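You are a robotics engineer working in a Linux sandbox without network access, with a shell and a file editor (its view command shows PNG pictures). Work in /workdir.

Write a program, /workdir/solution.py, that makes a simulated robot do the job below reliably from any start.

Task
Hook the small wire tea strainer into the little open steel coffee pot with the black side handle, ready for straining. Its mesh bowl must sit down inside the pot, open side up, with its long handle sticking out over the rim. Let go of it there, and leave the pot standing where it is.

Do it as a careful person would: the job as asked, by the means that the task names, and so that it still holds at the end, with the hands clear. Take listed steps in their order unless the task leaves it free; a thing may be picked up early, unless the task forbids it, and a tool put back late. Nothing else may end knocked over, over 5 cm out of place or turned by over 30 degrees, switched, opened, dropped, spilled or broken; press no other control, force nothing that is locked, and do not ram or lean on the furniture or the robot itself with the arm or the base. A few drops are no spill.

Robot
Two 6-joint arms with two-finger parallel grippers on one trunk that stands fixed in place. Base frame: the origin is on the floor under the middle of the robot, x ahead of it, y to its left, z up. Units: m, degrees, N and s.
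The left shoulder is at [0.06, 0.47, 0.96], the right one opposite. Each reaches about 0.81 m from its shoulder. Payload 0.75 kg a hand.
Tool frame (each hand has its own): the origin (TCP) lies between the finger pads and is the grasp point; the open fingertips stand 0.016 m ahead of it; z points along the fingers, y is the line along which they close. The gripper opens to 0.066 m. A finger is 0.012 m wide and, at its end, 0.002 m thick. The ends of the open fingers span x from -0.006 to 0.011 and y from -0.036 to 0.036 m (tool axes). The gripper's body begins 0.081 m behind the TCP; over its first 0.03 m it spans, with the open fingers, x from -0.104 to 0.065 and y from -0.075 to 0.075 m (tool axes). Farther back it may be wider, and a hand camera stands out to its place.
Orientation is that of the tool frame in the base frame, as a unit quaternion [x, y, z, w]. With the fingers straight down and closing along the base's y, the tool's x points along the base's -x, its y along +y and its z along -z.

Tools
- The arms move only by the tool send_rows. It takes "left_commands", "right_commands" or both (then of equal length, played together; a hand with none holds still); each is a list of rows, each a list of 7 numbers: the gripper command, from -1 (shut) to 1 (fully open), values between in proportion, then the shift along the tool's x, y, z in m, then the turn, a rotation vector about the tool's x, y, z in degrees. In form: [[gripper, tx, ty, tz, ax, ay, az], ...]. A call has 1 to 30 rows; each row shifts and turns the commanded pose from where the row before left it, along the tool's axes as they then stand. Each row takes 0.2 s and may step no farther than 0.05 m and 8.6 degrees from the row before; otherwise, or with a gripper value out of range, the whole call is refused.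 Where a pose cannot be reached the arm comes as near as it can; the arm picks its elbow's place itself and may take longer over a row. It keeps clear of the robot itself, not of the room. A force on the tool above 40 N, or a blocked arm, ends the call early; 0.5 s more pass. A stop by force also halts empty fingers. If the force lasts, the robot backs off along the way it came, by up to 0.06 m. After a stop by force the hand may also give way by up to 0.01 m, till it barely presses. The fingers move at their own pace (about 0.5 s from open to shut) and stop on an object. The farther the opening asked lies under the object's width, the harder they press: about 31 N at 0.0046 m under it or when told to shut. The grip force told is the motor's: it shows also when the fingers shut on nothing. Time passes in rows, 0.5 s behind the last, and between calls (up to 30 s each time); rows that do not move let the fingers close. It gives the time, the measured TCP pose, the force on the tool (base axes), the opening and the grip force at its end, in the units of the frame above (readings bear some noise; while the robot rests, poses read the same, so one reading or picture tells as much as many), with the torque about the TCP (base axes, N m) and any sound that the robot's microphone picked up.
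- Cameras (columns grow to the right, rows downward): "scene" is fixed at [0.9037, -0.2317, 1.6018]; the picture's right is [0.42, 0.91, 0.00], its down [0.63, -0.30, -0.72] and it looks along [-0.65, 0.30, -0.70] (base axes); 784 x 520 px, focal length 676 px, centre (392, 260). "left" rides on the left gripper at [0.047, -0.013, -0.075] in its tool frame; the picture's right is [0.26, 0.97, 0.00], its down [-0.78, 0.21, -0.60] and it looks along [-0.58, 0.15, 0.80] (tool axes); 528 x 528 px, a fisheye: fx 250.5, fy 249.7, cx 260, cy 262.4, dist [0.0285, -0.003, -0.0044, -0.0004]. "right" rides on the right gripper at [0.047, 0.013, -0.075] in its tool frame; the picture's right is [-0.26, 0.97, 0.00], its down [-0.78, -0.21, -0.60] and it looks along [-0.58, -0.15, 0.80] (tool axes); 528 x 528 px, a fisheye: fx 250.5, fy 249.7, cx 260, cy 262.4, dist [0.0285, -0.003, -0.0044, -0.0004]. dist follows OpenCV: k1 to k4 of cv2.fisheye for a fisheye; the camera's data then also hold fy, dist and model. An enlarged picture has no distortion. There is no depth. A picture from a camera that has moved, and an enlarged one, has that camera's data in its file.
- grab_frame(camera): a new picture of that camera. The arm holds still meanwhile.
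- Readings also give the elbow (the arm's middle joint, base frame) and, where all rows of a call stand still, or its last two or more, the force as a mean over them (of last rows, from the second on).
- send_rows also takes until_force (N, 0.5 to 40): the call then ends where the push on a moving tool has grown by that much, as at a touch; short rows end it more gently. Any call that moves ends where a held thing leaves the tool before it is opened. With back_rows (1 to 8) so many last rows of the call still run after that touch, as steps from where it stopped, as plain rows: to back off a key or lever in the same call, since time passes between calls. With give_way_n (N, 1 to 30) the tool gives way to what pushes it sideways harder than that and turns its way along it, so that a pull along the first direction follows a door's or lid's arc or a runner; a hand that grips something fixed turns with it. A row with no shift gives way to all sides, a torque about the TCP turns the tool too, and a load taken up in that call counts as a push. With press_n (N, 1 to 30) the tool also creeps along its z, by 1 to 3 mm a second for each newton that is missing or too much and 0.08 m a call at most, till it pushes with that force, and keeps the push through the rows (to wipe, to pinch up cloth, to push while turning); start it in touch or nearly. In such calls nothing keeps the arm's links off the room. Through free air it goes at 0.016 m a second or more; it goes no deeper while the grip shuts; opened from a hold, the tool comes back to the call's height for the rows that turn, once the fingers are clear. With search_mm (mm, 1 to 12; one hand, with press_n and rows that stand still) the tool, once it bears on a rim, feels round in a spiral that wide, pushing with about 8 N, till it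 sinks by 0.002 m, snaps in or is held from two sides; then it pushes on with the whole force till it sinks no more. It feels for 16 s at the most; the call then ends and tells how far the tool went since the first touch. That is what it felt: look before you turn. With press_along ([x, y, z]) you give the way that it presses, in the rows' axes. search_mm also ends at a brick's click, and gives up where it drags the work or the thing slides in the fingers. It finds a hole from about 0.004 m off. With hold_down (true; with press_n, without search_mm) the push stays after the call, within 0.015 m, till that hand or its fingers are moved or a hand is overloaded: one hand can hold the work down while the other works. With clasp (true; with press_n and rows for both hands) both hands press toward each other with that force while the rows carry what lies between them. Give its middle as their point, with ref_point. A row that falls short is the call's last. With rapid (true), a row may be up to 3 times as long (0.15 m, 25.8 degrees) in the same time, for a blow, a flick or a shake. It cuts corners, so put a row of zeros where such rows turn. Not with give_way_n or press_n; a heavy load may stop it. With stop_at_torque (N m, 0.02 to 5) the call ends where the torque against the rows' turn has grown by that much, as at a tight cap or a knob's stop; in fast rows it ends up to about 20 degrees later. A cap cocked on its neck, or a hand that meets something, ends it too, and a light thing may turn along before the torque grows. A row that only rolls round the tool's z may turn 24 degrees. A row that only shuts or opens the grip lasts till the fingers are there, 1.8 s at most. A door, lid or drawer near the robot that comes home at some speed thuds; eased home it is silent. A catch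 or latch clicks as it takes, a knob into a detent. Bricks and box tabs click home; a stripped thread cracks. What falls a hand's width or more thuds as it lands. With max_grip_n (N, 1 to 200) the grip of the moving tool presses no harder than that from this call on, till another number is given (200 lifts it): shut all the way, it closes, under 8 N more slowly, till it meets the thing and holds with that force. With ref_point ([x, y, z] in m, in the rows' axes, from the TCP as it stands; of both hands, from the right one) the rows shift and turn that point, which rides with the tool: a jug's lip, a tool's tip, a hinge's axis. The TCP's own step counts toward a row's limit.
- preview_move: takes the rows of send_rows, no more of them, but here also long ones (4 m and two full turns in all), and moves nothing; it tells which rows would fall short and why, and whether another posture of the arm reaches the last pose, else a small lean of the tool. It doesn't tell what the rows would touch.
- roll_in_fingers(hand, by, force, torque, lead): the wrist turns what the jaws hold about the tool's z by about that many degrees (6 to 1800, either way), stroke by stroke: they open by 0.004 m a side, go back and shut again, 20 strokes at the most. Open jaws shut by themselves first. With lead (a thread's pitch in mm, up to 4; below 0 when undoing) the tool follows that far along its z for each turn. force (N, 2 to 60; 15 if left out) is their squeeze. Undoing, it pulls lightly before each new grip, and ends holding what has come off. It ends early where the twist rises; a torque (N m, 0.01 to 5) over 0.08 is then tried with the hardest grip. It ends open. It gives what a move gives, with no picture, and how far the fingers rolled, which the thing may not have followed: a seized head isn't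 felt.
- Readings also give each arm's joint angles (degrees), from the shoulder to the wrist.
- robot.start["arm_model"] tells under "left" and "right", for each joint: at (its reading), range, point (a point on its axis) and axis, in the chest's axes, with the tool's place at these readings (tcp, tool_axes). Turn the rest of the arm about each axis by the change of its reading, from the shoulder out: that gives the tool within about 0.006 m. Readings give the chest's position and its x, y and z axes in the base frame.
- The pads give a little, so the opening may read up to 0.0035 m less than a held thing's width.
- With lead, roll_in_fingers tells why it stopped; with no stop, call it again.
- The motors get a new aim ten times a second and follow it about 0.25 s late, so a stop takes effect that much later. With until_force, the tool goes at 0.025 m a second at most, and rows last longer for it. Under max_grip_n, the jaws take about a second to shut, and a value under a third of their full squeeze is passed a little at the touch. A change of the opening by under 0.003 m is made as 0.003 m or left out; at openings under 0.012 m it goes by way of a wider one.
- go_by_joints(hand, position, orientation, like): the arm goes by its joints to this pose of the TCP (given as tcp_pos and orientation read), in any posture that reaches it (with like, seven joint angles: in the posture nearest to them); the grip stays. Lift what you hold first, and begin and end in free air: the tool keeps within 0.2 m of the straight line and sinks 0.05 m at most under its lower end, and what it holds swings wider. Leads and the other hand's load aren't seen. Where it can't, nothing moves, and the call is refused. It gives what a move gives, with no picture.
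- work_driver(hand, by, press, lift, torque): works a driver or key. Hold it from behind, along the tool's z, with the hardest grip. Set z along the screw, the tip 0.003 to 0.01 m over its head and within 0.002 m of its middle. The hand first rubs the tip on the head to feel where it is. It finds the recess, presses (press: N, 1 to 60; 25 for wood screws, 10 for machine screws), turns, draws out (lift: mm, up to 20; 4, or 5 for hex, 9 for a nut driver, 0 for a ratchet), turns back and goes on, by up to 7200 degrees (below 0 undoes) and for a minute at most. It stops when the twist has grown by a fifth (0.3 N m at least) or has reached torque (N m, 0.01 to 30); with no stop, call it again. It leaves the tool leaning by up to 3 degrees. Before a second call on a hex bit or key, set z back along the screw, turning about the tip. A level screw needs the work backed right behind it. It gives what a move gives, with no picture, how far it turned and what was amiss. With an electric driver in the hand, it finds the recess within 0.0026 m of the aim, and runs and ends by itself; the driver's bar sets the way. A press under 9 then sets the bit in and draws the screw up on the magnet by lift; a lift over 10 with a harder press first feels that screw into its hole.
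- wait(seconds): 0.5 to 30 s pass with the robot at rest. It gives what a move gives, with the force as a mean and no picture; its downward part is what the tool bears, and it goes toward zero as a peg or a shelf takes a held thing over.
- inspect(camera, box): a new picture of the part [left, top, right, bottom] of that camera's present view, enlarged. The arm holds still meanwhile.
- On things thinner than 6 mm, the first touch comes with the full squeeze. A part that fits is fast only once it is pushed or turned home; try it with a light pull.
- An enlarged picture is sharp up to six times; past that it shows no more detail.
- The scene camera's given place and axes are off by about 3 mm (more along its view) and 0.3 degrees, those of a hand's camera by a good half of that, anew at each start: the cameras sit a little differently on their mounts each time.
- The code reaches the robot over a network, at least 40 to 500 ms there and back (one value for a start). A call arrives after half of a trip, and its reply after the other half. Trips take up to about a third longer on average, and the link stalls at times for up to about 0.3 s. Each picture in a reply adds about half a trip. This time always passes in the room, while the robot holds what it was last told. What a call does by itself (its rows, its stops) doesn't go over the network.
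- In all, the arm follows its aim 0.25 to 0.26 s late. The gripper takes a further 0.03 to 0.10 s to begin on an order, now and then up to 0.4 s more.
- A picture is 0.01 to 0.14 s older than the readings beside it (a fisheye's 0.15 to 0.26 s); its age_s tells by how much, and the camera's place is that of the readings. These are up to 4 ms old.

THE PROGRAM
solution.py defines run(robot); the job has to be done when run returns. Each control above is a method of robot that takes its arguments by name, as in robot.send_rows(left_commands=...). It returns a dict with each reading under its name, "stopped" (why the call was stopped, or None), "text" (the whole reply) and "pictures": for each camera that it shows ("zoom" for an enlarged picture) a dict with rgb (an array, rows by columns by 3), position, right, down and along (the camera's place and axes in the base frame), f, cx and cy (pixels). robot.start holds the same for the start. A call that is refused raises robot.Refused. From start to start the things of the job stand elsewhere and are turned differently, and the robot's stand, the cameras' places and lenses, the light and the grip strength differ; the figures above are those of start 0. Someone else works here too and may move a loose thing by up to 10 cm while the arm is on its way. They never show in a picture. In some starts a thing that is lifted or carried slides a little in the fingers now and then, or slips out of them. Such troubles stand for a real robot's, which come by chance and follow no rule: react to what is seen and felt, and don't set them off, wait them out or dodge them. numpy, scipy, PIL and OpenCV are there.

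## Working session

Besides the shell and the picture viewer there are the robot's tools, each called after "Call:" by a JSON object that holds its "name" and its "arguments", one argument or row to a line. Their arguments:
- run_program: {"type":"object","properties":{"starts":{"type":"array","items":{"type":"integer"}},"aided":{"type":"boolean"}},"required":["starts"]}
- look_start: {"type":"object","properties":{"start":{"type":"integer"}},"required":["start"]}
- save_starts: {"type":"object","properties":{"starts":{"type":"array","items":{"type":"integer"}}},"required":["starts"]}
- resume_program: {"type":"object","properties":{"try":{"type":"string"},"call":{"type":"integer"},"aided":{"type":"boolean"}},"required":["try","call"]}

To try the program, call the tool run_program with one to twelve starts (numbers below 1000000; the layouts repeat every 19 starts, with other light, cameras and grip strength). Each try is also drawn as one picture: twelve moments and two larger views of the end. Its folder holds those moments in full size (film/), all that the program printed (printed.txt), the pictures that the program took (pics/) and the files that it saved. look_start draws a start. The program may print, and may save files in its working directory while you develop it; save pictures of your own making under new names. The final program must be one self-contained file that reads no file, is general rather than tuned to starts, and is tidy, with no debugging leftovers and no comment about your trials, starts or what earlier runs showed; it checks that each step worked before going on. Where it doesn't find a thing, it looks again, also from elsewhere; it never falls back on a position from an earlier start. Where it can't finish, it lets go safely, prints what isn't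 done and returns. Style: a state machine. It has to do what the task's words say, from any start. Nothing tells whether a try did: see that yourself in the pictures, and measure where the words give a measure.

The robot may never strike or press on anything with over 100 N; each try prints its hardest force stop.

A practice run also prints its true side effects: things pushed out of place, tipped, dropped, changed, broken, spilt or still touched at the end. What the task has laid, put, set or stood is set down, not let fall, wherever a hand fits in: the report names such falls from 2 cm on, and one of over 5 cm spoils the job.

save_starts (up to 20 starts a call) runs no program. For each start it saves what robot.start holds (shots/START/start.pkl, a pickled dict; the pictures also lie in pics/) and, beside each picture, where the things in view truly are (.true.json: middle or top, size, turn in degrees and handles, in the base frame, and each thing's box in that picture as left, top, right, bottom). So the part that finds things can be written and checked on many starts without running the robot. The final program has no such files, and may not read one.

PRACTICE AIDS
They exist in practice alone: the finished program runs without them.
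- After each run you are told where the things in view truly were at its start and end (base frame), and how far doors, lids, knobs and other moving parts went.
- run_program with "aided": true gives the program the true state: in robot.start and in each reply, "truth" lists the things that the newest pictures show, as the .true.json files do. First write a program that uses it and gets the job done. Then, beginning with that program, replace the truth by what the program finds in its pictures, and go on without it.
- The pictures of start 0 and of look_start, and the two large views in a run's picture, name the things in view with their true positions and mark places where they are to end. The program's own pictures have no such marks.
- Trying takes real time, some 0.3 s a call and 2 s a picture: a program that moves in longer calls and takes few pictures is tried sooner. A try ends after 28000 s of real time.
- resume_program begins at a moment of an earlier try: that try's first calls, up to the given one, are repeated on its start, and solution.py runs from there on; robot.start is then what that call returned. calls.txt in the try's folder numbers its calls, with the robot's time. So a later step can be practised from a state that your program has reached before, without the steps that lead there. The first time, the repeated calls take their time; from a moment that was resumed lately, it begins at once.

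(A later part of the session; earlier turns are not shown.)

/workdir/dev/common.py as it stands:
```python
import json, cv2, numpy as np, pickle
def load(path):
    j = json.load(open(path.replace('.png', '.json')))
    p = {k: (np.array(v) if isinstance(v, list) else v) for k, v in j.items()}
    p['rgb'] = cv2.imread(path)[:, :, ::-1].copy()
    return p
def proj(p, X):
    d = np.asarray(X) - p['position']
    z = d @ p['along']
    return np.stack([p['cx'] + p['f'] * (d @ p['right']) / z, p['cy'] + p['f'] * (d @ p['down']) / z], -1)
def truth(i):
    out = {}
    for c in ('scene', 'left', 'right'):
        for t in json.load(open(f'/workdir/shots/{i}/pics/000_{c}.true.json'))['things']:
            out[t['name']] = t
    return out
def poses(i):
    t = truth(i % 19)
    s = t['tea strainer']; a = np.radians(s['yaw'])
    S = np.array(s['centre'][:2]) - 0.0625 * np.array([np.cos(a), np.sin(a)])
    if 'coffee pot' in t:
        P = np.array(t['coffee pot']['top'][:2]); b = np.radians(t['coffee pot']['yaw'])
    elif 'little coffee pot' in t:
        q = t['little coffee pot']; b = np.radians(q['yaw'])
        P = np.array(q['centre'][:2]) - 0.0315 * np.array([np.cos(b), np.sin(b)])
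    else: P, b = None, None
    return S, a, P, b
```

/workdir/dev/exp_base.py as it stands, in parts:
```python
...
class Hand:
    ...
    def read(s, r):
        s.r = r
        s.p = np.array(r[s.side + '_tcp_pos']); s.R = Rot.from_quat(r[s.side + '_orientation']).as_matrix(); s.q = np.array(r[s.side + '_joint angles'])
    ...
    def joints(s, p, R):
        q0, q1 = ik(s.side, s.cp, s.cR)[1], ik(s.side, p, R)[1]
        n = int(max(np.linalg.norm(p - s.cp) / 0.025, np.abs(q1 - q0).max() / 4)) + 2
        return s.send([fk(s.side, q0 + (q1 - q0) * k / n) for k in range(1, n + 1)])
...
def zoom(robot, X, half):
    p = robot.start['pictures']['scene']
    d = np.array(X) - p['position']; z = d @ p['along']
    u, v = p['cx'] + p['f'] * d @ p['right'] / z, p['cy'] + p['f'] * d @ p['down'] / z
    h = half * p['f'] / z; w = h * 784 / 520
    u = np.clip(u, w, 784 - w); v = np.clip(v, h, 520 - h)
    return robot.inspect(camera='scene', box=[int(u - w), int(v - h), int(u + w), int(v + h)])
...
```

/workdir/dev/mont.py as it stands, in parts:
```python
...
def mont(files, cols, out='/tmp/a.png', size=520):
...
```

View /tmp/a.png

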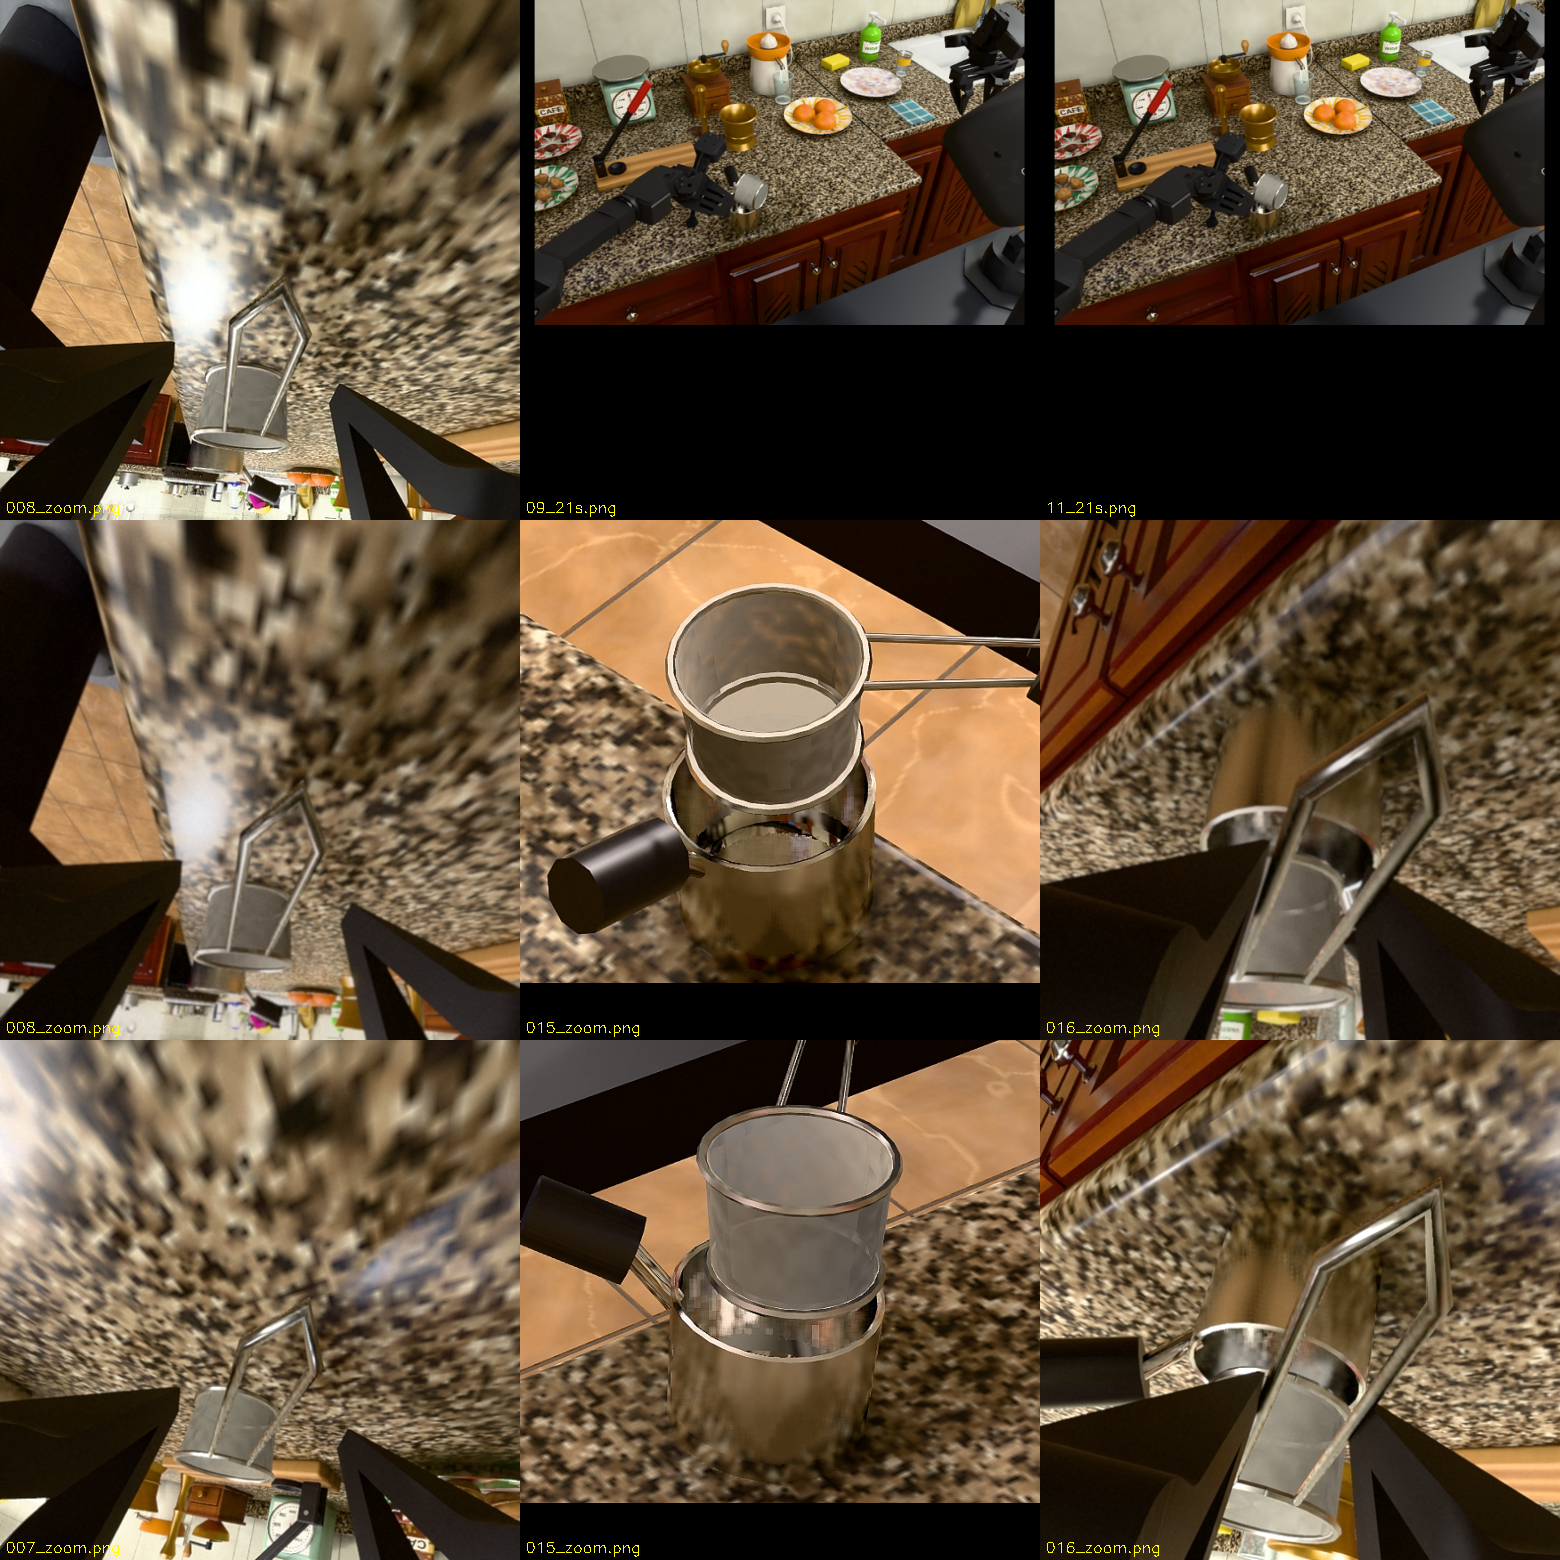

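```bash
cd /workdir/dev; cat > vision.py <<'EOF'
import cv2
import numpy as np
from scipy.ndimage import gaussian_filter1d
from scipy.spatial.transform import Rotation

UP = np.array([0.0, 0.0, 1.0])

# Sizes in metres.  Each thing's origin is the middle of its rim, x along its handle, z up.
BOWL_RADIUS, FOOT_RADIUS, BOWL_DEPTH, RIM_HEIGHT = 0.0362, 0.0322, 0.049, 0.051
HANDLE_LENGTH = 0.159
POT_RADIUS, POT_HEIGHT = 0.0396, 0.0645
POT_GRIP = np.array([[0.059, 0.0, 0.011], [0.099, 0.0, 0.024]])
POT_GRIP_RADIUS = 0.014


def turn(vector):
    return Rotation.from_rotvec(vector).as_matrix()


def unit(v):
    return v / (np.linalg.norm(v, axis=-1, keepdims=True) + 1e-12)


def pose(position, rotation=np.eye(3)):
    T = np.eye(4)
    T[:3, :3], T[:3, 3] = rotation, position
    return T


def upright(x, y, z, yaw):
    return pose([x, y, z], turn(yaw * UP))


def apply(T, points):
    return np.asarray(points) @ T[:3, :3].T + T[:3, 3]


def yaw_of(T):
    return np.arctan2(T[1, 0], T[0, 0])


def tilt_of(T):
    return np.degrees(np.arccos(np.clip(T[2, 2], -1, 1)))


def nudged(T, step):
    """T shifted by step[:3] and turned about its own origin by step[3:], in base axes."""
    return pose(T[:3, 3] + step[:3], turn(step[3:]) @ T[:3, :3])


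def ring(radius, z, thick, count):
    a = np.linspace(0, 2 * np.pi, count, endpoint=False)
    return np.c_[radius * np.cos(a), radius * np.sin(a), z + 0 * a, -np.sin(a), np.cos(a), 0 * a, thick + 0 * a]


def rod(start, end, thick, count):
    start, end = np.array(start, float), np.array(end, float)
    along = (np.arange(count)[:, None] + 0.5) / count
    return np.c_[start + along * (end - start), np.tile([*unit(end - start), thick], (count, 1))]


class Shape:
    """A thing as sampled wires (place, direction, half thickness) round an open, opaque cup."""

    def __init__(self, cup, **parts):
        self.cup = cup
        rows = np.vstack(list(parts.values()))
        self.points, self.tangents, self.thick = rows[:, :3], rows[:, 3:6], rows[:, 6]
        self.part = np.concatenate([[name] * len(p) for name, p in parts.items()])

    def hides(self, T, eye, points):
        """Which of the points lie behind the cup's wall as seen from the eye."""
        radius, depth = self.cup
        inverse = np.linalg.inv(T)
        p = apply(inverse, points)
        d = unit(apply(inverse, eye) - p)
        a, b = (d[:, :2] ** 2).sum(1) + 1e-9, (p[:, :2] * d[:, :2]).sum(1)
        root = b * b - a * ((p[:, :2] ** 2).sum(1) - radius ** 2)
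        hidden = np.zeros(len(p), bool)
        for sign in (-1, 1):
            t = (-b + sign * np.sqrt(np.maximum(root, 0))) / a
            z = p[:, 2] + t * d[:, 2]
            hidden |= (root > 0) & (t > 0.008) & (z < -0.002) & (z > -depth)
        return hidden


def handle_wires():
    wires = []
    for s in (-1, 1):
        wires += [rod([0.038, s * 0.0119, 0], [0.145, s * 0.008, 0], 0.0014, 30),
                  rod([0.145, s * 0.008, 0], [HANDLE_LENGTH, 0, 0], 0.0014, 6)]
    return np.vstack(wires)


STRAINER = Shape((0.033, BOWL_DEPTH - 0.004), rim=ring(BOWL_RADIUS, 0, 0.0019, 72),
                 foot=ring(FOOT_RADIUS, -BOWL_DEPTH, 0.0019, 64), handle=handle_wires())
POT = Shape((0.0395, POT_HEIGHT), rim=ring(POT_RADIUS, 0, 0.0011, 96),
            stem=rod([0.042, 0, -0.003], [0.057, 0, 0.009], 0.004, 4), grip=rod(*POT_GRIP, POT_GRIP_RADIUS, 12))


class View:
    """A picture with its camera, and a field that tells which way the fine edges run."""

    def __init__(self, picture):
        self.rgb = picture["rgb"]
        self.eye = np.asarray(picture["position"], float)
        self.axes = unit(np.array([picture["right"], picture["down"], picture["along"]], float))
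        self.f, self.centre = picture["f"], np.array([picture["cx"], picture["cy"]]) - 0.5
        self.fields = {}
        light = np.log(self.rgb.astype(np.float32).mean(2) + 24)
        detail = cv2.GaussianBlur(light, (0, 0), 0.9) - cv2.GaussianBlur(light, (0, 0), 2.0)
        gx, gy = cv2.Scharr(detail, -1, 1, 0), cv2.Scharr(detail, -1, 0, 1)
        power = cv2.GaussianBlur(gx * gx + gy * gy, (0, 0), 1.0)
        self.edges = np.dstack([gx * gx - gy * gy, 2 * gx * gy]) / (power + np.median(power) + 1e-6)[..., None]

    def field(self, blur):
        blur = round(2 ** (round(2 * np.log2(max(blur, 0.7))) / 2), 2)
        if blur not in self.fields:
            self.fields[blur] = cv2.GaussianBlur(self.edges, (0, 0), blur) - cv2.blur(self.edges, (101, 101))
        return self.fields[blur]

    def project(self, points):
        """Pixels of the points, and the pixels that a metre spans there."""
        c = (points - self.eye) @ self.axes.T
        scale = self.f / np.maximum(c[..., 2], 0.005)
        return c[..., :2] * scale[..., None] + self.centre, scale

    def inside(self, pixels):
        return ((pixels > 2) & (pixels < np.array(self.rgb.shape[1::-1]) - 3)).all(-1)

    def outline(self, points, tangents):
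        """Pixels, normals in the picture and scales of wire samples."""
        pixels, scale = self.project(points)
        run = unit(self.project(points + 1e-3 * tangents)[0] - pixels)
        return pixels, run[..., ::-1] * [1, -1], scale

    def agreement(self, pixels, normals, blur):
        """From -1 to 1: how well the edges at these pixels run across these normals."""
        grid = pixels.reshape(len(pixels), -1, 2).astype(np.float32)
        field = cv2.remap(self.field(blur), grid, None, cv2.INTER_LINEAR).reshape(pixels.shape)
        nx, ny = normals[..., 0], normals[..., 1]
        return field[..., 0] * (nx * nx - ny * ny) + field[..., 1] * 2 * nx * ny

    def visible(self, shape, T, others=()):
        points = apply(T, shape.points)
        seen = self.inside(self.project(points)[0]) & ~shape.hides(T, self.eye, points)
        for other, U in others:
            seen &= ~other.hides(U, self.eye, points)
        return seen

    def scores(self, shape, poses, keep, blur):
        """The mean agreement of the kept samples for each of many poses."""
        poses = np.asarray(poses)
        out = []
        for chunk in np.array_split(poses, len(poses) // 2000 + 1):
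            R = chunk[:, :3, :3].transpose(0, 2, 1)
            pixels, normals, scale = self.outline(shape.points[keep] @ R + chunk[:, None, :3, 3], shape.tangents[keep] @ R)
            side = (shape.thick[keep] * scale)[..., None] * normals
            out.append(sum(self.agreement(pixels + s * side, normals, blur) for s in (-0.9, 0.9)).mean(1) / 2)
        return np.concatenate(out)

    def slide(self, shape, T, reach, keep, blur=0.0012):
        """The best score and pose among shifts of T across the line of sight."""
        pixels, normals, scale = self.outline(apply(T, shape.points[keep]), shape.tangents[keep] @ T[:3, :3].T)
        middle = self.project(T[:3, 3])[1]
        line = np.arange(-int(reach / blur), int(reach / blur) + 1) * blur
        shifts = np.stack(np.meshgrid(line, line), -1).reshape(-1, 2)
        shifts = shifts[np.linalg.norm(shifts, axis=1) <= reach]
        moved = pixels + shifts[:, None] * scale[:, None]
        side = (shape.thick[keep] * scale)[:, None] * normals
        score = sum(self.agreement(moved + s * side, normals, 0.6 * blur * middle) for s in (-0.9, 0.9)).mean(1) / 2
        best = np.argmax(score)
        return score[best], pose(T[:3, 3] + shifts[best] @ self.axes[:2], T[:3, :3])

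    def refine(self, shape, T, spread, others=(), keep=True, widths=(0.003, 0.002, 0.0012, 0.0008, 0.0006)):
        """Pull the shape onto the edges; spread is how far each of the six freedoms is trusted to go."""
        total, stiff = np.zeros(6), np.diag(1 / np.asarray(spread, float) ** 2)
        for width in widths:
            seen = self.visible(shape, T, others) & keep
            if seen.sum() < 12:
                break
            arms = shape.points[seen] @ T[:3, :3].T
            points = arms + T[:3, 3]
            pixels, normals, scale = self.outline(points, shape.tangents[seen] @ T[:3, :3].T)
            rays = (points - self.eye) * (scale / self.f)[:, None]
            flat = normals @ self.axes[:2]
            across = flat - (rays * flat).sum(1)[:, None] * self.axes[2]
            J = np.hstack([across, np.cross(arms, across)])
            offsets = np.linspace(-3.5, 3.5, 43) * width
            fit = 0
            for s in (-0.9, 0.9):
                reach = (offsets + s * shape.thick[seen, None]) * scale[:, None]
                fit = fit + self.agreement(pixels[:, None] + reach[..., None] * normals[:, None], normals[:, None],
                                           0.3 * width * np.median(scale)) / 2
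            liking = np.exp(6 * gaussian_filter1d(fit, 1.2, axis=0))
            step = np.zeros(6)
            for _ in range(12):
                window = np.exp(-0.5 * ((offsets - (J @ step)[:, None]) / width) ** 2)
                share = window * liking / (window * (liking + 4)).sum(1, keepdims=True).clip(1e-9)
                weight = share.sum(1) / (3 * width) ** 2
                aim = (share @ offsets) / share.sum(1).clip(1e-9)
                step = np.linalg.solve(J.T @ (weight[:, None] * J) + stiff, J.T @ (weight * aim) - stiff @ total)
            T, total = nudged(T, step), total + step
        return T

    def quality(self, shape, T, others=(), keep=True):
        """The agreement of each part that shows, and of all together."""
        seen = self.visible(shape, T, others) & keep
        blur = 0.0004 * self.project(T[:3, 3])[1]
        parts = {name: seen & (shape.part == name) for name in set(shape.part)}
        parts["all"] = seen
        return {name: float(self.scores(shape, [T], k, blur)[0]) if k.sum() >= 4 else 0.0 for name, k in parts.items()}
EOF
cat > draw.py <<'EOF'
import cv2, numpy as np
def draw(view, items, text=''):
    im = view.rgb[:, :, ::-1].copy()
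    for k, (shape, T) in enumerate(items):
        pts = shape.points @ T[:3, :3].T + T[:3, 3]
        px, n, sc = view.outline(pts, shape.tangents @ T[:3, :3].T)
        seen = view.visible(shape, T, [x for j, x in enumerate(items) if j != k and x[0] is not shape])
        for p, nn, s, r, v in zip(px, n, sc, shape.thick, seen):
            for sg in (-1, 1):
                q = p + sg * r * s * nn
                if v and np.abs(q).max() < 3000: cv2.circle(im, (int(round(q[0] * 16)), int(round(q[1] * 16))), 16, [(0, 0, 255), (0, 255, 0), (255, 0, 0), (255, 0, 255)][k % 4], -1, cv2.LINE_AA, 4)
    for j, t in enumerate(text.split('\n')): cv2.putText(im, t, (110 if im.shape[1] == 784 else 5, 20 + 20 * j), 0, 0.55, (0, 255, 255), 2)
    return im
EOF
cat > t1.py <<'EOF'
from common import *; from vision import *; from draw import draw; from mont import mont
import time
np.set_printoptions(suppress=True, linewidth=200)
tiles = []
for i in (1, 5, 9, 11, 14, 18):
    S, a, P, b = poses(i)
    for k, shape, T0 in (('001', STRAINER, upright(*S, 0.931, a)), ('002', STRAINER, upright(*S, 0.931, a)), ('003', POT, upright(*P, 0.9445, b)), ('004', POT, upright(*P, 0.9445, b))):
        t0 = time.time()
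        v = View(load(f'../runs/003_start{i}/pics/{k}_zoom.png'))
        s, T = v.slide(shape, T0, 0.02, v.visible(shape, T0))
        T = v.refine(shape, T, [0.02] * 3 + [0.2] * 3)
        d = v.axes @ (T[:3, 3] - T0[:3, 3]) * 1e3
        q = v.quality(shape, T)
        print(i, k, round(s, 2), d.round(1), Rotation.from_matrix(T[:3, :3] @ T0[:3, :3].T).as_rotvec(degrees=True).round(1), {str(a): round(b, 2) for a, b in sorted(q.items())}, round(time.time() - t0, 2))
        if i in (9, 11): tiles.append(draw(v, [(shape, T)]))
f = v.field(1.0); tiles.append(cv2.cvtColor((np.hypot(f[..., 0], f[..., 1]) * 255).clip(0, 255).astype(np.uint8), cv2.COLOR_GRAY2BGR))
mont(tiles, 3)
EOF
python3 t1.py
```

```text
1 001 0.48 [-2.2 -4.5 -9.6] [0.4 0.2 0.1] {'all': 0.54, 'foot': 0.48, 'handle': 0.63, 'rim': 0.55} 0.1
1 002 0.51 [-0.5 -3.2 -3.7] [-0.1  1.3  0.6] {'all': 0.64, 'foot': 0.65, 'handle': 0.57, 'rim': 0.7} 0.08
1 003 0.45 [-0.5 -2.9 -9.9] [-0.2  0.9 -1.5] {'all': 0.54, 'grip': 0.32, 'rim': 0.58, 'stem': 0.03} 0.08
1 004 0.57 [-0.3 -2.4 -6.5] [-0.5  1.1 -1.1] {'all': 0.66, 'grip': 0.4, 'rim': 0.71, 'stem': 0.03} 0.07
5 001 0.51 [-0.4  1.4 -6.2] [-0.1  0.5  0.1] {'all': 0.58, 'foot': 0.53, 'handle': 0.68, 'rim': 0.56} 0.08
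5 002 0.63 [-0.5  2.3 -2.5] [-0.2  0.5  0.2] {'all': 0.7, 'foot': 0.77, 'handle': 0.65, 'rim': 0.71} 0.07
5 003 0.44 [-0.3  3.5 -7.7] [-0.4  0.6  1.7] {'all': 0.6, 'grip': 0.51, 'rim': 0.61, 'stem': 0.4} 0.07
5 004 0.54 [-0.9  4.2 -2.6] [-0.9  1.1  1.4] {'all': 0.71, 'grip': 0.63, 'rim': 0.73, 'stem': 0.39} 0.06
9 001 0.49 [-8.4 -1.4 -0.4] [ 0.7  0.2 -1.2] {'all': 0.52, 'foot': 0.5, 'handle': 0.52, 'rim': 0.54} 0.07
9 002 0.43 [-8.3 -0.9  2.8] [-0.2  0.9 -0.3] {'all': 0.49, 'foot': 0.64, 'handle': 0.22, 'rim': 0.66} 0.06
9 003 0.56 [-5.8 -0.9 -4.4] [-0.5  0.3 -0.6] {'all': 0.67, 'grip': 0.0, 'rim': 0.67, 'stem': 0.59} 0.07
9 004 0.6 [-6.5 -0.3 -1.5] [-0.5  0.5 -2.2] {'all': 0.74, 'grip': 0.45, 'rim': 0.79, 'stem': 0.46} 0.06
11 001 0.43 [  0.1   0.3 -13.8] [ 0.6  0.3 -0.1] {'all': 0.52, 'foot': 0.49, 'handle': 0.48, 'rim': 0.55} 0.08
11 002 0.42 [  0.5   0.4 -10.5] [ 0.6  0.1 -0.3] {'all': 0.53, 'foot': 0.44, 'handle': 0.54, 'rim': 0.58} 0.07
11 003 0.36 [ -0.7  -0.9 -15.4] [0.4 0.  0.9] {'all': 0.52, 'grip': 0.26, 'rim': 0.58, 'stem': -0.01} 0.08
11 004 0.42 [ -0.1  -0.3 -12.7] [0.6 0.1 0.4] {'all': 0.57, 'grip': 0.39, 'rim': 0.62, 'stem': -0.1} 0.06
14 001 0.44 [-2.5 -3.9 -8.1] [0.8 0.5 0.4] {'all': 0.54, 'foot': 0.47, 'handle': 0.71, 'rim': 0.54} 0.07
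14 002 0.46 [-2.6 -3.8 -7.9] [ 0.7  0.4 -0.3] {'all': 0.55, 'foot': 0.44, 'handle': 0.6, 'rim': 0.57} 0.07
14 003 0.48 [ -2.6  -3.7 -13.2] [ 0.3  0.2 -0.1] {'all': 0.63, 'grip': 0.0, 'rim': 0.63, 'stem': 0.0} 0.08
14 004 0.49 [ -2.3  -3.2 -11.1] [ 0.5  0.4 -1. ] {'all': 0.68, 'grip': 0.54, 'rim': 0.7, 'stem': 0.58} 0.06
18 001 0.48 [-0.1 -1.1 -4.5] [ 0.1  0.2 -0.8] {'all': 0.56, 'foot': 0.47, 'handle': 0.73, 'rim': 0.55} 0.08
18 002 0.47 [ 0.5 -0.8 -3.3] [-0.4  0.5 -0.1] {'all': 0.55, 'foot': 0.51, 'handle': 0.62, 'rim': 0.49} 0.07
18 003 0.37 [-0.4 -0.1 -5.3] [0.8 0.3 0.2] {'all': 0.46, 'grip': 0.34, 'rim': 0.5, 'stem': 0.02} 0.08
18 004 0.42 [ 0.3  0.5 -0.2] [1.  0.2 0.5] {'all': 0.52, 'grip': 0.39, 'rim': 0.56, 'stem': 0.0} 0.06
```

View /tmp/a.png

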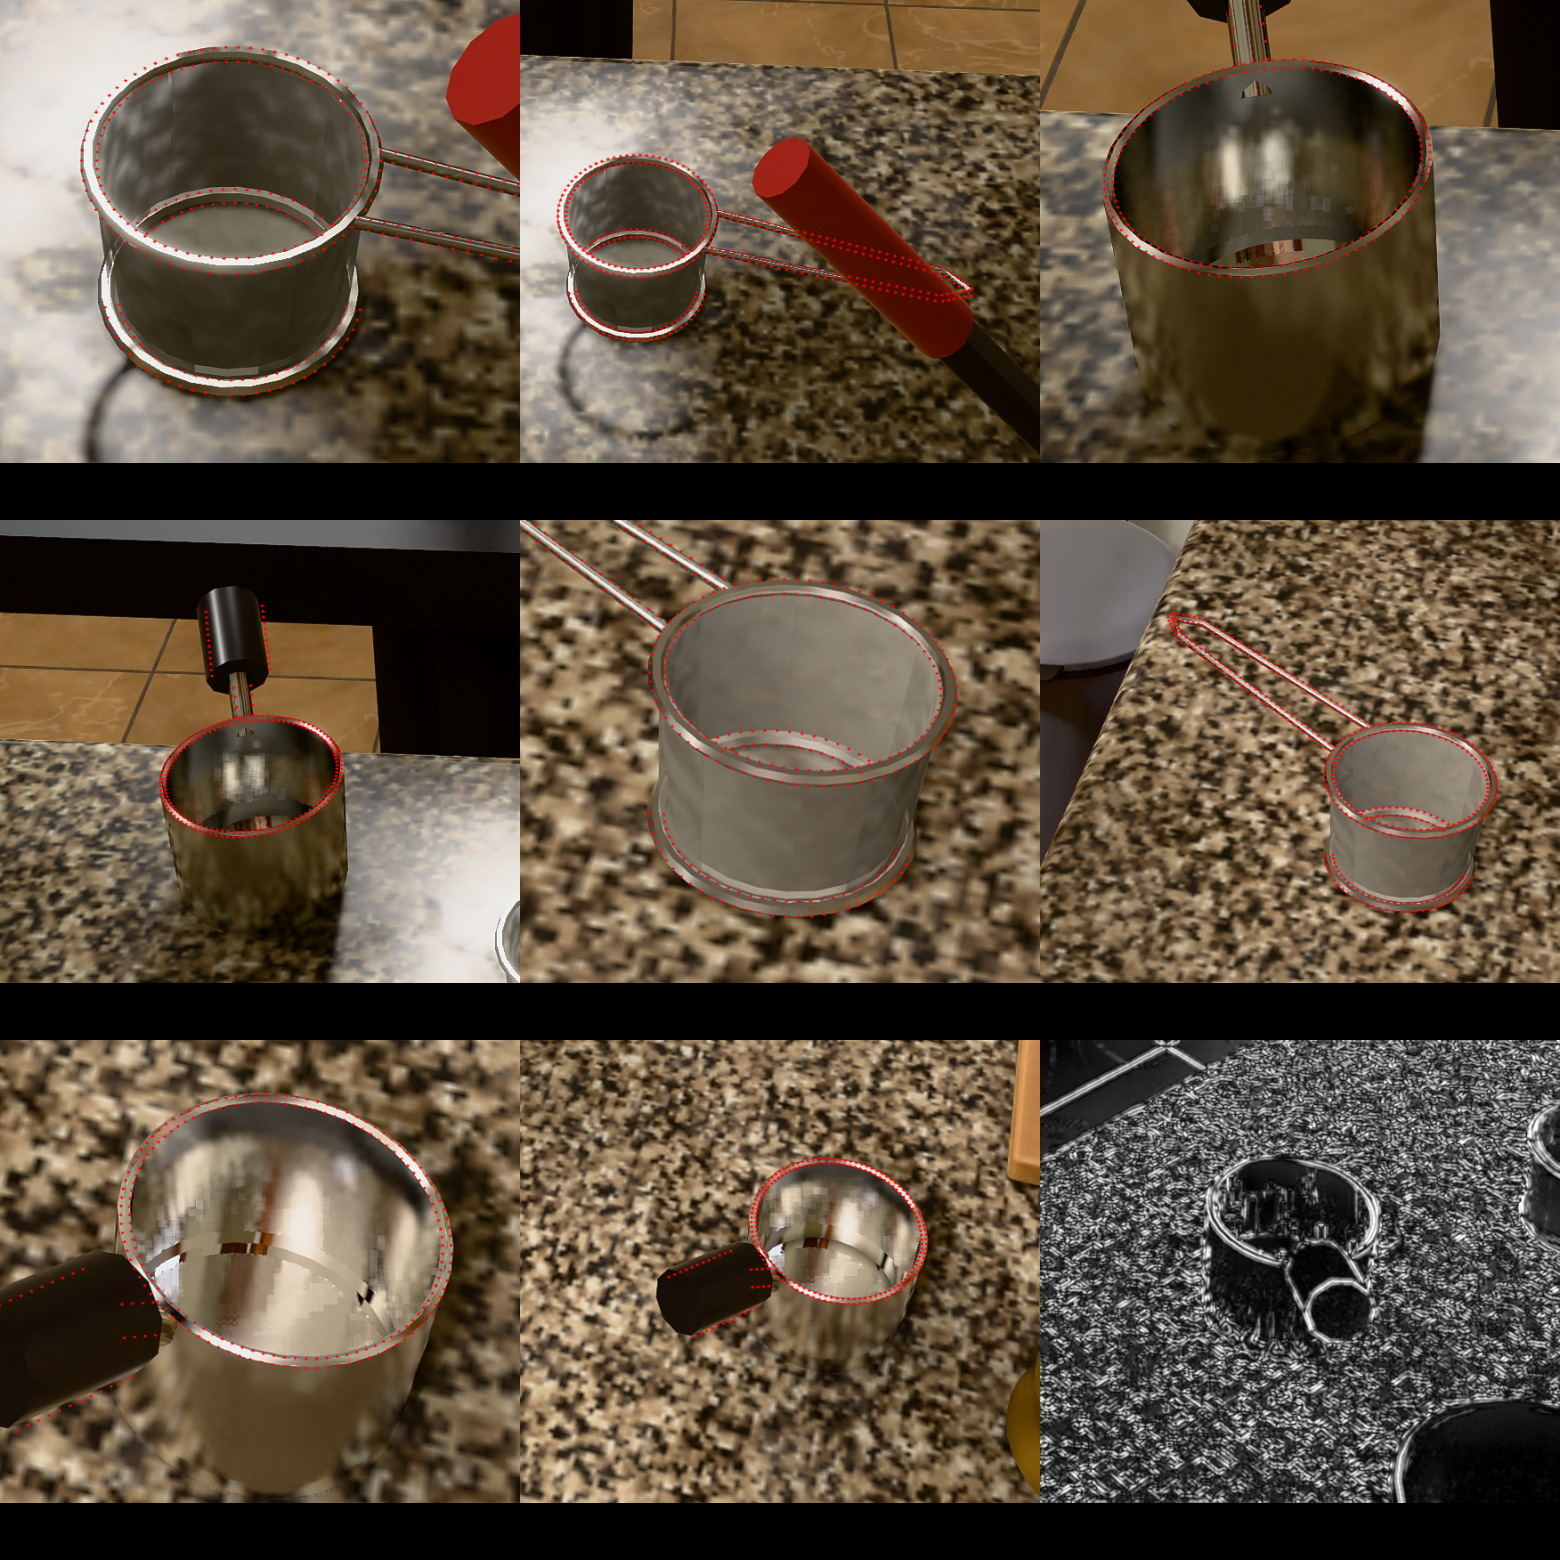

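```bash
cd /workdir/dev; sed -i 's/POT_GRIP_RADIUS = 0.014/POT_GRIP_RADIUS = 0.015/' vision.py; cat > t2.py <<'EOF'
from common import *; from vision import *; from draw import draw; from mont import mont
import glob, re
np.set_printoptions(suppress=True, linewidth=200)
tiles = []
th = np.radians(38)
G = np.linalg.inv(pose([0.11, 0, 0], turn([0, th, 0]) @ np.diag([1., -1, -1])))   # strainer in tool
for i in (1, 20, 39, 12, 31, 50, 5, 24, 3, 22):
    d = f'../runs/006_start{i}'
    txt = open(d + '/printed.txt').read()
    p0 = load(d + '/pics/000_left.png')
    if i < 19:
        st = pickle.load(open(f'../shots/{i}/start.pkl', 'rb'))
        tool = pose(st['left_tcp_pos'], Rotation.from_quat(st['left_orientation']).as_matrix())
        mount = np.linalg.inv(tool) @ pose(p0['position'], np.array([p0['right'], p0['down'], p0['along']]).T)
        if i in (1, 12): print(mount.round(4))
    hz = [f for f in sorted(glob.glob(d + '/pics/*zoom.png')) if cv2.imread(f).shape[1] == 528]
    H = G
    for k, f in enumerate(hz[1:4]):
        p = load(f); v = View(p)
        tool = pose(p['position'], np.array([p['right'], p['down'], p['along']]).T) @ np.linalg.inv(mount)
        T0 = tool @ H
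        keep = v.visible(STRAINER, T0)
        if k == 0:
            best = max((v.slide(STRAINER, nudged(T0, np.r_[0, 0, 0, a, b, c]), 0.015, keep) for a in (-.05, 0, .05) for b in (-.05, 0, .05) for c in (-.05, 0, .05)), key=lambda x: x[0]); T0 = best[1]
        T = v.refine(STRAINER, T0, [0.01] * 3 + [0.1] * 3)
        H = np.linalg.inv(tool) @ T
        # where the handle line passes the tool
        a, dirn = H[:3, 3], H[:3, 0]; s = -a[0] / dirn[0]; x = a + s * dirn
        print(i, f[-12:-9], 'cross d %.1f y %.1f z %.1f' % (s * 1e3, x[1] * 1e3, x[2] * 1e3), 'roll pitch yaw', Rotation.from_matrix(G[:3, :3].T @ H[:3, :3]).as_rotvec(degrees=True).round(1), {str(a): round(b, 2) for a, b in sorted(v.quality(STRAINER, T).items())})
        if i in (39, 20, 31, 22) and k < 2: tiles.append(draw(v, [(STRAINER, T)], f'{i}'))
mont(tiles[:6], 3)
EOF
python3 t2.py
```

```text
[[ 0.256  -0.7739 -0.5792  0.0464]
 [ 0.9666  0.205   0.1532 -0.0123]
 [ 0.0002 -0.5991  0.8007 -0.0757]
 [ 0.      0.      0.      1.    ]]
1 008 cross d 106.6 y -0.7 z 6.7 roll pitch yaw [ 4.  -0.4  5.2] {'all': 0.63, 'foot': 0.48, 'handle': 0.8, 'rim': 0.53}
1 016 cross d 108.8 y -0.2 z 4.7 roll pitch yaw [4.2 0.4 4.6] {'all': 0.38, 'foot': 0.25, 'handle': 0.5, 'rim': 0.31}
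1 020 cross d 108.6 y -0.4 z 4.2 roll pitch yaw [4.1 0.2 4.5] {'all': 0.37, 'foot': 0.26, 'handle': 0.49, 'rim': 0.31}
20 008 cross d 103.9 y -0.2 z 5.0 roll pitch yaw [ 4.2 -0.6  5. ] {'all': 0.57, 'foot': 0.53, 'handle': 0.67, 'rim': 0.48}
20 016 cross d 100.8 y 1.1 z 3.9 roll pitch yaw [ 8.8 -0.5  1.9] {'all': 0.33, 'foot': 0.25, 'handle': 0.38, 'rim': 0.32}
20 021 cross d 99.5 y 0.8 z 3.3 roll pitch yaw [ 9.1 -0.5  1.9] {'all': 0.33, 'foot': 0.28, 'handle': 0.37, 'rim': 0.31}
39 008 cross d 106.6 y -2.1 z 5.9 roll pitch yaw [ 4.1 -0.6  4.9] {'all': 0.65, 'foot': 0.47, 'handle': 0.8, 'rim': 0.58}
[[ 0.2565 -0.7762 -0.5758  0.0472]
 [ 0.9665  0.2058  0.153  -0.0136]
 [-0.0002 -0.5958  0.8032 -0.0761]
 [ 0.      0.      0.      1.    ]]
12 007 cross d 98.3 y -5.8 z 14.2 roll pitch yaw [-1.8 -2.7 -1.3] {'all': 0.6, 'foot': 0.56, 'handle': 0.67, 'rim': 0.56}
12 016 cross d 99.1 y -0.3 z 12.8 roll pitch yaw [-1.7 -0.2 -1.1] {'all': 0.39, 'foot': 0.41, 'handle': 0.45, 'rim': 0.31}
12 020 cross d 99.9 y -0.7 z 11.6 roll pitch yaw [-3.  -0.8 -1.5] {'all': 0.38, 'foot': 0.44, 'handle': 0.42, 'rim': 0.31}
31 007 cross d 99.0 y -6.5 z 11.5 roll pitch yaw [-1.7 -2.6 -1.2] {'all': 0.58, 'foot': 0.47, 'handle': 0.62, 'rim': 0.58}
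31 016 cross d 98.3 y 0.1 z 12.5 roll pitch yaw [-4.5  2.4 -0.3] {'all': 0.42, 'foot': 0.39, 'handle': 0.5, 'rim': 0.35}
31 020 cross d 98.7 y 0.1 z 12.4 roll pitch yaw [-4.7  2.1 -0.2] {'all': 0.42, 'foot': 0.38, 'handle': 0.51, 'rim': 0.34}
50 007 cross d 100.9 y -6.8 z 12.7 roll pitch yaw [-2.9 -3.  -1.5] {'all': 0.58, 'foot': 0.41, 'handle': 0.67, 'rim': 0.55}
50 016 cross d 104.0 y -0.7 z 10.8 roll pitch yaw [-2.5 -1.3 -1. ] {'all': 0.39, 'foot': 0.48, 'handle': 0.49, 'rim': 0.25}
50 020 cross d 104.3 y -0.8 z 10.7 roll pitch yaw [-2.2 -1.2 -1. ] {'all': 0.36, 'foot': 0.33, 'handle': 0.46, 'rim': 0.28}
5 008 cross d 101.3 y -5.4 z 14.8 roll pitch yaw [-2.7 -3.7 -1.4] {'all': 0.6, 'foot': 0.42, 'handle': 0.77, 'rim': 0.52}
5 017 cross d 102.3 y -1.1 z 14.3 roll pitch yaw [-4.2  1.7 -1.1] {'all': 0.38, 'foot': 0.36, 'handle': 0.5, 'rim': 0.28}
5 021 cross d 98.6 y -1.3 z 13.8 roll pitch yaw [-4.9  2.6 -1.2] {'all': 0.33, 'foot': 0.19, 'handle': 0.43, 'rim': 0.28}
24 008 cross d 103.8 y -2.6 z 18.6 roll pitch yaw [-1.3 -3.4 -1.7] {'all': 0.63, 'foot': 0.55, 'handle': 0.74, 'rim': 0.56}
24 016 cross d 104.7 y 0.8 z 16.4 roll pitch yaw [-5.4  1.  -1.1] {'all': 0.39, 'foot': 0.44, 'handle': 0.48, 'rim': 0.29}
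24 021 cross d 103.9 y 1.1 z 17.4 roll pitch yaw [-6.3  2.1 -1.5] {'all': 0.37, 'foot': 0.41, 'handle': 0.43, 'rim': 0.3}
3 006 cross d 104.4 y -6.2 z 5.7 roll pitch yaw [-6.  -0.  -4.5] {'all': 0.55, 'foot': 0.41, 'handle': 0.59, 'rim': 0.56}
3 014 cross d 103.1 y -0.8 z 3.3 roll pitch yaw [-6.5  2.5 -3.5] {'all': 0.3, 'foot': 0.25, 'handle': 0.36, 'rim': 0.26}
3 019 cross d 104.9 y -0.8 z 3.4 roll pitch yaw [-6.8  2.2 -2.5] {'all': 0.31, 'foot': 0.19, 'handle': 0.39, 'rim': 0.28}
22 007 cross d 103.4 y -6.5 z 10.7 roll pitch yaw [-6.4 -0.2 -4.4] {'all': 0.56, 'foot': 0.3, 'handle': 0.66, 'rim': 0.58}
22 015 cross d 104.6 y -0.4 z 8.1 roll pitch yaw [-7.3  2.8 -1. ] {'all': 0.31, 'foot': 0.14, 'handle': 0.41, 'rim': 0.28}
22 020 cross d 107.7 y -0.3 z 8.3 roll pitch yaw [-7.8  2.4 -0.1] {'all': 0.32, 'foot': 0.11, 'handle': 0.48, 'rim': 0.26}
```

View /tmp/a.png

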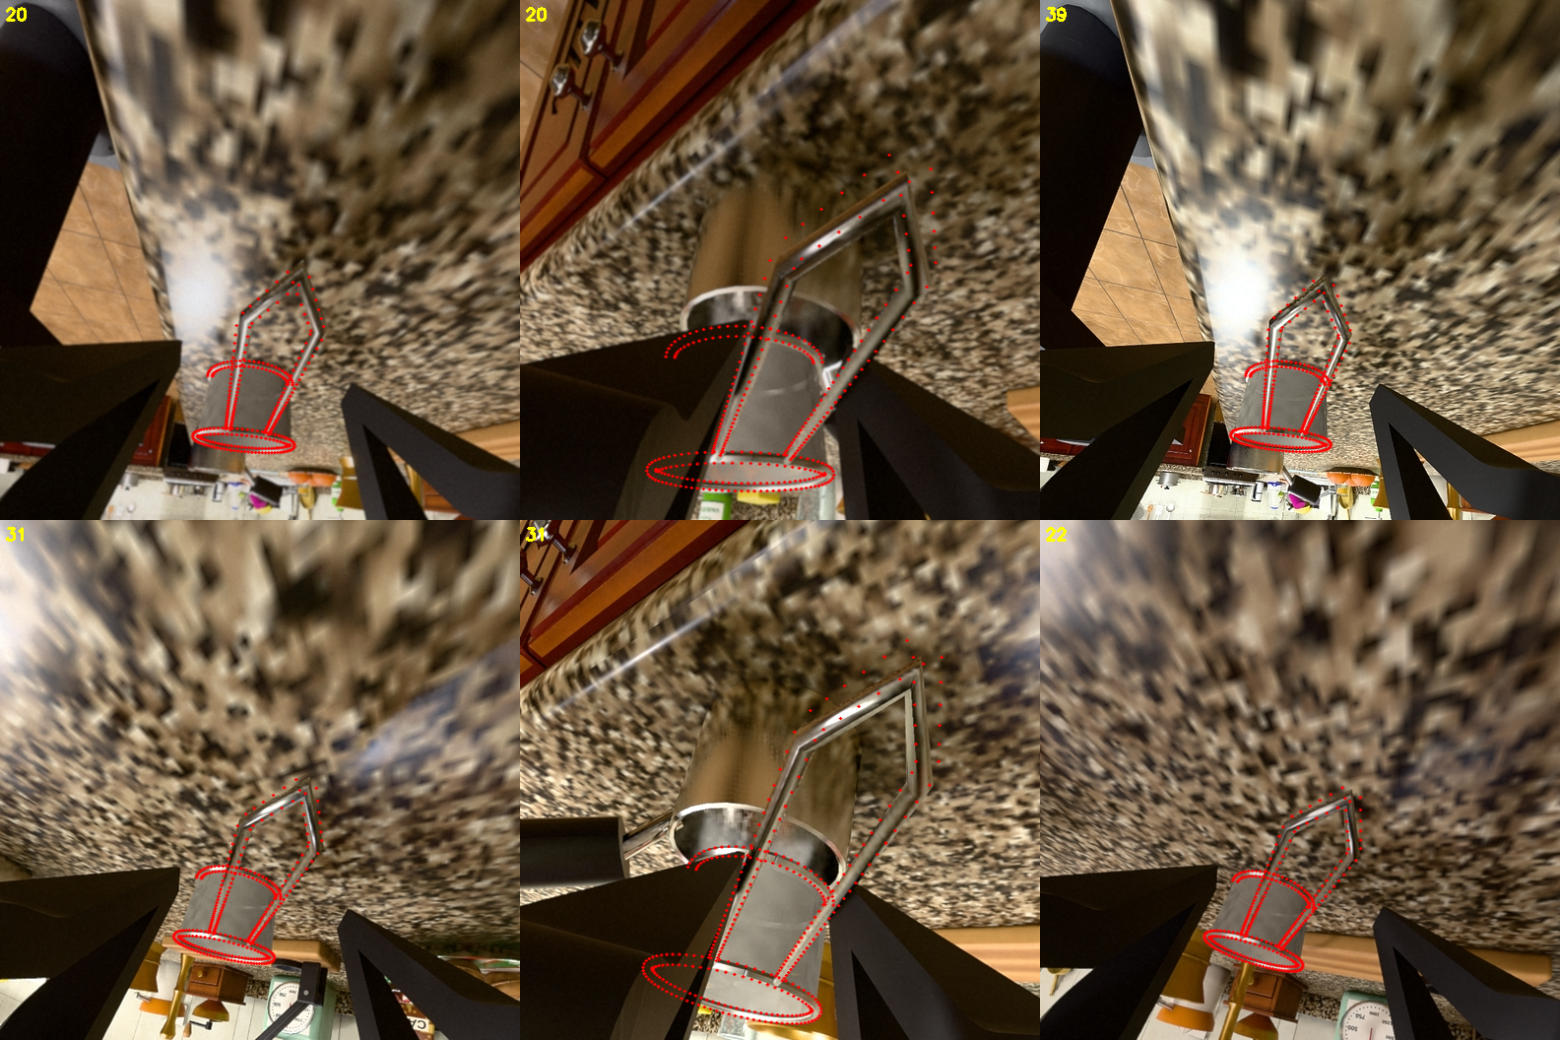

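```bash
cd /workdir/dev; python3 - <<'EOF'
import numpy as np, glob
np.set_printoptions(suppress=True, linewidth=200, precision=2)
D=[]
for f in sorted(glob.glob('../runs/006*/joints.txt')):
    a=np.loadtxt(f); qc,qm,qr=a[:,1:8],a[:,8:15],a[:,15:22]
    D.append(np.hstack([(qm-qc)[1:], np.diff(qm,axis=0), np.diff(qc,axis=0),(qm-qr)[1:]]))
    if 'start22' in f or 'start12' in f: print(np.hstack([a[1:,:1],(qm-qc)[1:,[0,1,3,4,5,6]], np.diff(qc,axis=0)[:,[0,1,3,4,5,6]]]))
D=np.vstack(D)
for j in (0,1,3,4,5,6):
    e,dm,dc=D[:,j],D[:,7+j],D[:,14+j]
    print(j,'moving+ %.2f sd %.2f'%(e[dm>1].mean(),e[dm>1].std()),'moving- %.2f sd %.2f'%(e[dm<-1].mean(),e[dm<-1].std()),'ik-read %.2f sd %.2f'%(D[:,21+j].mean(),D[:,21+j].std()))
EOF
```

```text
[[  7.9    0.02  -0.16  -0.16   0.49   0.59  -0.17   0.     1.41   2.39   2.4   -3.14  -3.22]
 [  9.8   -0.08  -0.41  -0.28   0.53   0.75  -0.26   0.     4.6    4.94   8.22  -7.37 -10.21]
 [ 12.1   -0.06  -0.34  -0.03   0.46   0.39  -0.27   0.     0.     0.     0.     0.     0.  ]
 [ 15.2   -0.16   1.35   1.     0.9   -0.11  -0.69   0.    -8.1  -12.83 -14.34  16.99  18.85]
 [ 18.8   -0.25  -0.41   0.54   0.21  -0.02  -0.1   41.04   2.51  -2.96 -29.45  -9.75  51.28]
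 [ 20.5   -0.07  -0.45  -0.36   0.02   0.55   0.14   0.     1.71   4.84   0.    -6.55   0.  ]
 [ 23.    -0.03  -0.37  -0.56  -0.03   0.67   0.21   0.     1.21   2.28  -0.    -3.49   0.  ]
 [ 25.3   -0.01  -0.5   -0.05  -0.06   0.28   0.25   0.     1.42   2.07   0.    -3.49   0.  ]
 [ 27.5    0.03  -0.67  -0.08   0.13   0.33  -0.01   0.     1.62   1.86   0.    -3.48   0.  ]
 [ 30.1    0.01  -0.6    0.16  -0.08   0.07   0.14   0.     0.     0.     0.     0.     0.  ]
 [ 32.9    0.02   0.83   0.11   0.    -0.27   0.12   0.   -13.57   3.13   0.    10.44   0.  ]]
[[  6.1   -0.06   0.42  -0.03   0.44   0.31  -0.3    0.     0.99   2.44   0.68  -3.39  -0.86]
 [  7.9   -0.03  -0.62  -0.28   0.21   0.38  -0.08   0.     3.37   4.89   2.37  -8.13  -2.79]
 [ 10.1   -0.03  -0.49  -0.15   0.66   0.11  -0.6    0.     0.     0.     0.     0.     0.  ]
 [ 13.1   -0.04   1.72   0.79   0.64  -0.36  -0.42   0.    -5.67 -13.12  -4.11  18.55   5.09]
 [ 16.    -0.09   1.36  -0.31  -0.04   0.37   0.04  22.92  -8.89  12.56  -7.44  -4.24  12.08]
 [ 17.6   -0.11  -0.1   -0.26   0.03   0.53   0.03   0.     1.47   4.87   0.    -6.34   0.  ]
 [ 19.    -0.26   1.03   0.67   0.18   0.12  -0.33   2.4   -1.06  -5.41  -2.18   6.52   3.5 ]
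 [ 20.6   -0.13  -0.48  -0.6    0.13   0.7   -0.19   0.     1.45   4.88  -0.31  -6.32   0.41]
 [ 22.8   -0.13  -0.57  -0.5    0.15   0.69  -0.21   0.     1.12   2.39  -0.23  -3.5    0.28]
 [ 24.7   -0.16  -0.5   -0.5    0.3    0.59  -0.51   0.     1.33   2.14  -0.29  -3.46   0.34]
 [ 26.6   -0.07  -0.54  -0.76   0.01   0.99  -0.18   0.     1.53   1.9   -0.37  -3.42   0.41]
 [ 28.7   -0.1   -0.49  -0.09  -0.24   0.     0.24   0.     0.     0.     0.     0.     0.  ]
 [ 31.2    0.01   1.14  -0.23  -0.48  -0.62   0.51   0.34 -13.02   4.57   0.4    8.46  -0.31]]
0 moving+ -0.28 sd 0.10 moving- nan sd nan ik-read -0.01 sd 0.04
1 moving+ -0.51 sd 0.15 moving- 1.16 sd 0.73 ik-read -0.12 sd 0.04
3 moving+ -0.13 sd 0.34 moving- 0.84 sd 0.17 ik-read 0.13 sd 0.06
4 moving+ 0.42 sd 0.21 moving- 0.58 sd 0.36 ik-read 0.03 sd 0.11
5 moving+ -0.32 sd 0.21 moving- 0.30 sd 0.30 ik-read -0.03 sd 0.07
6 moving+ -0.47 sd 0.33 moving- -0.17 sd 0.22 ik-read 0.02 sd 0.14<stdin>:11: RuntimeWarning: Mean of empty slice.
numpy/_core/_methods.py:144: RuntimeWarning: invalid value encountered in scalar divide
  ret = ret.dtype.type(ret / rcount)
numpy/_core/_methods.py:222: RuntimeWarning: Degrees of freedom <= 0 for slice
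  ret = _var(a, axis=axis, dtype=dtype, out=out, ddof=ddof,
numpy/_core/_methods.py:180: RuntimeWarning: invalid value encountered in divide
  arrmean = um.true_divide(arrmean, div, out=arrmean,
numpy/_core/_methods.py:214: RuntimeWarning: invalid value encountered in scalar divide
  ret = ret.dtype.type(ret / rcount)
```

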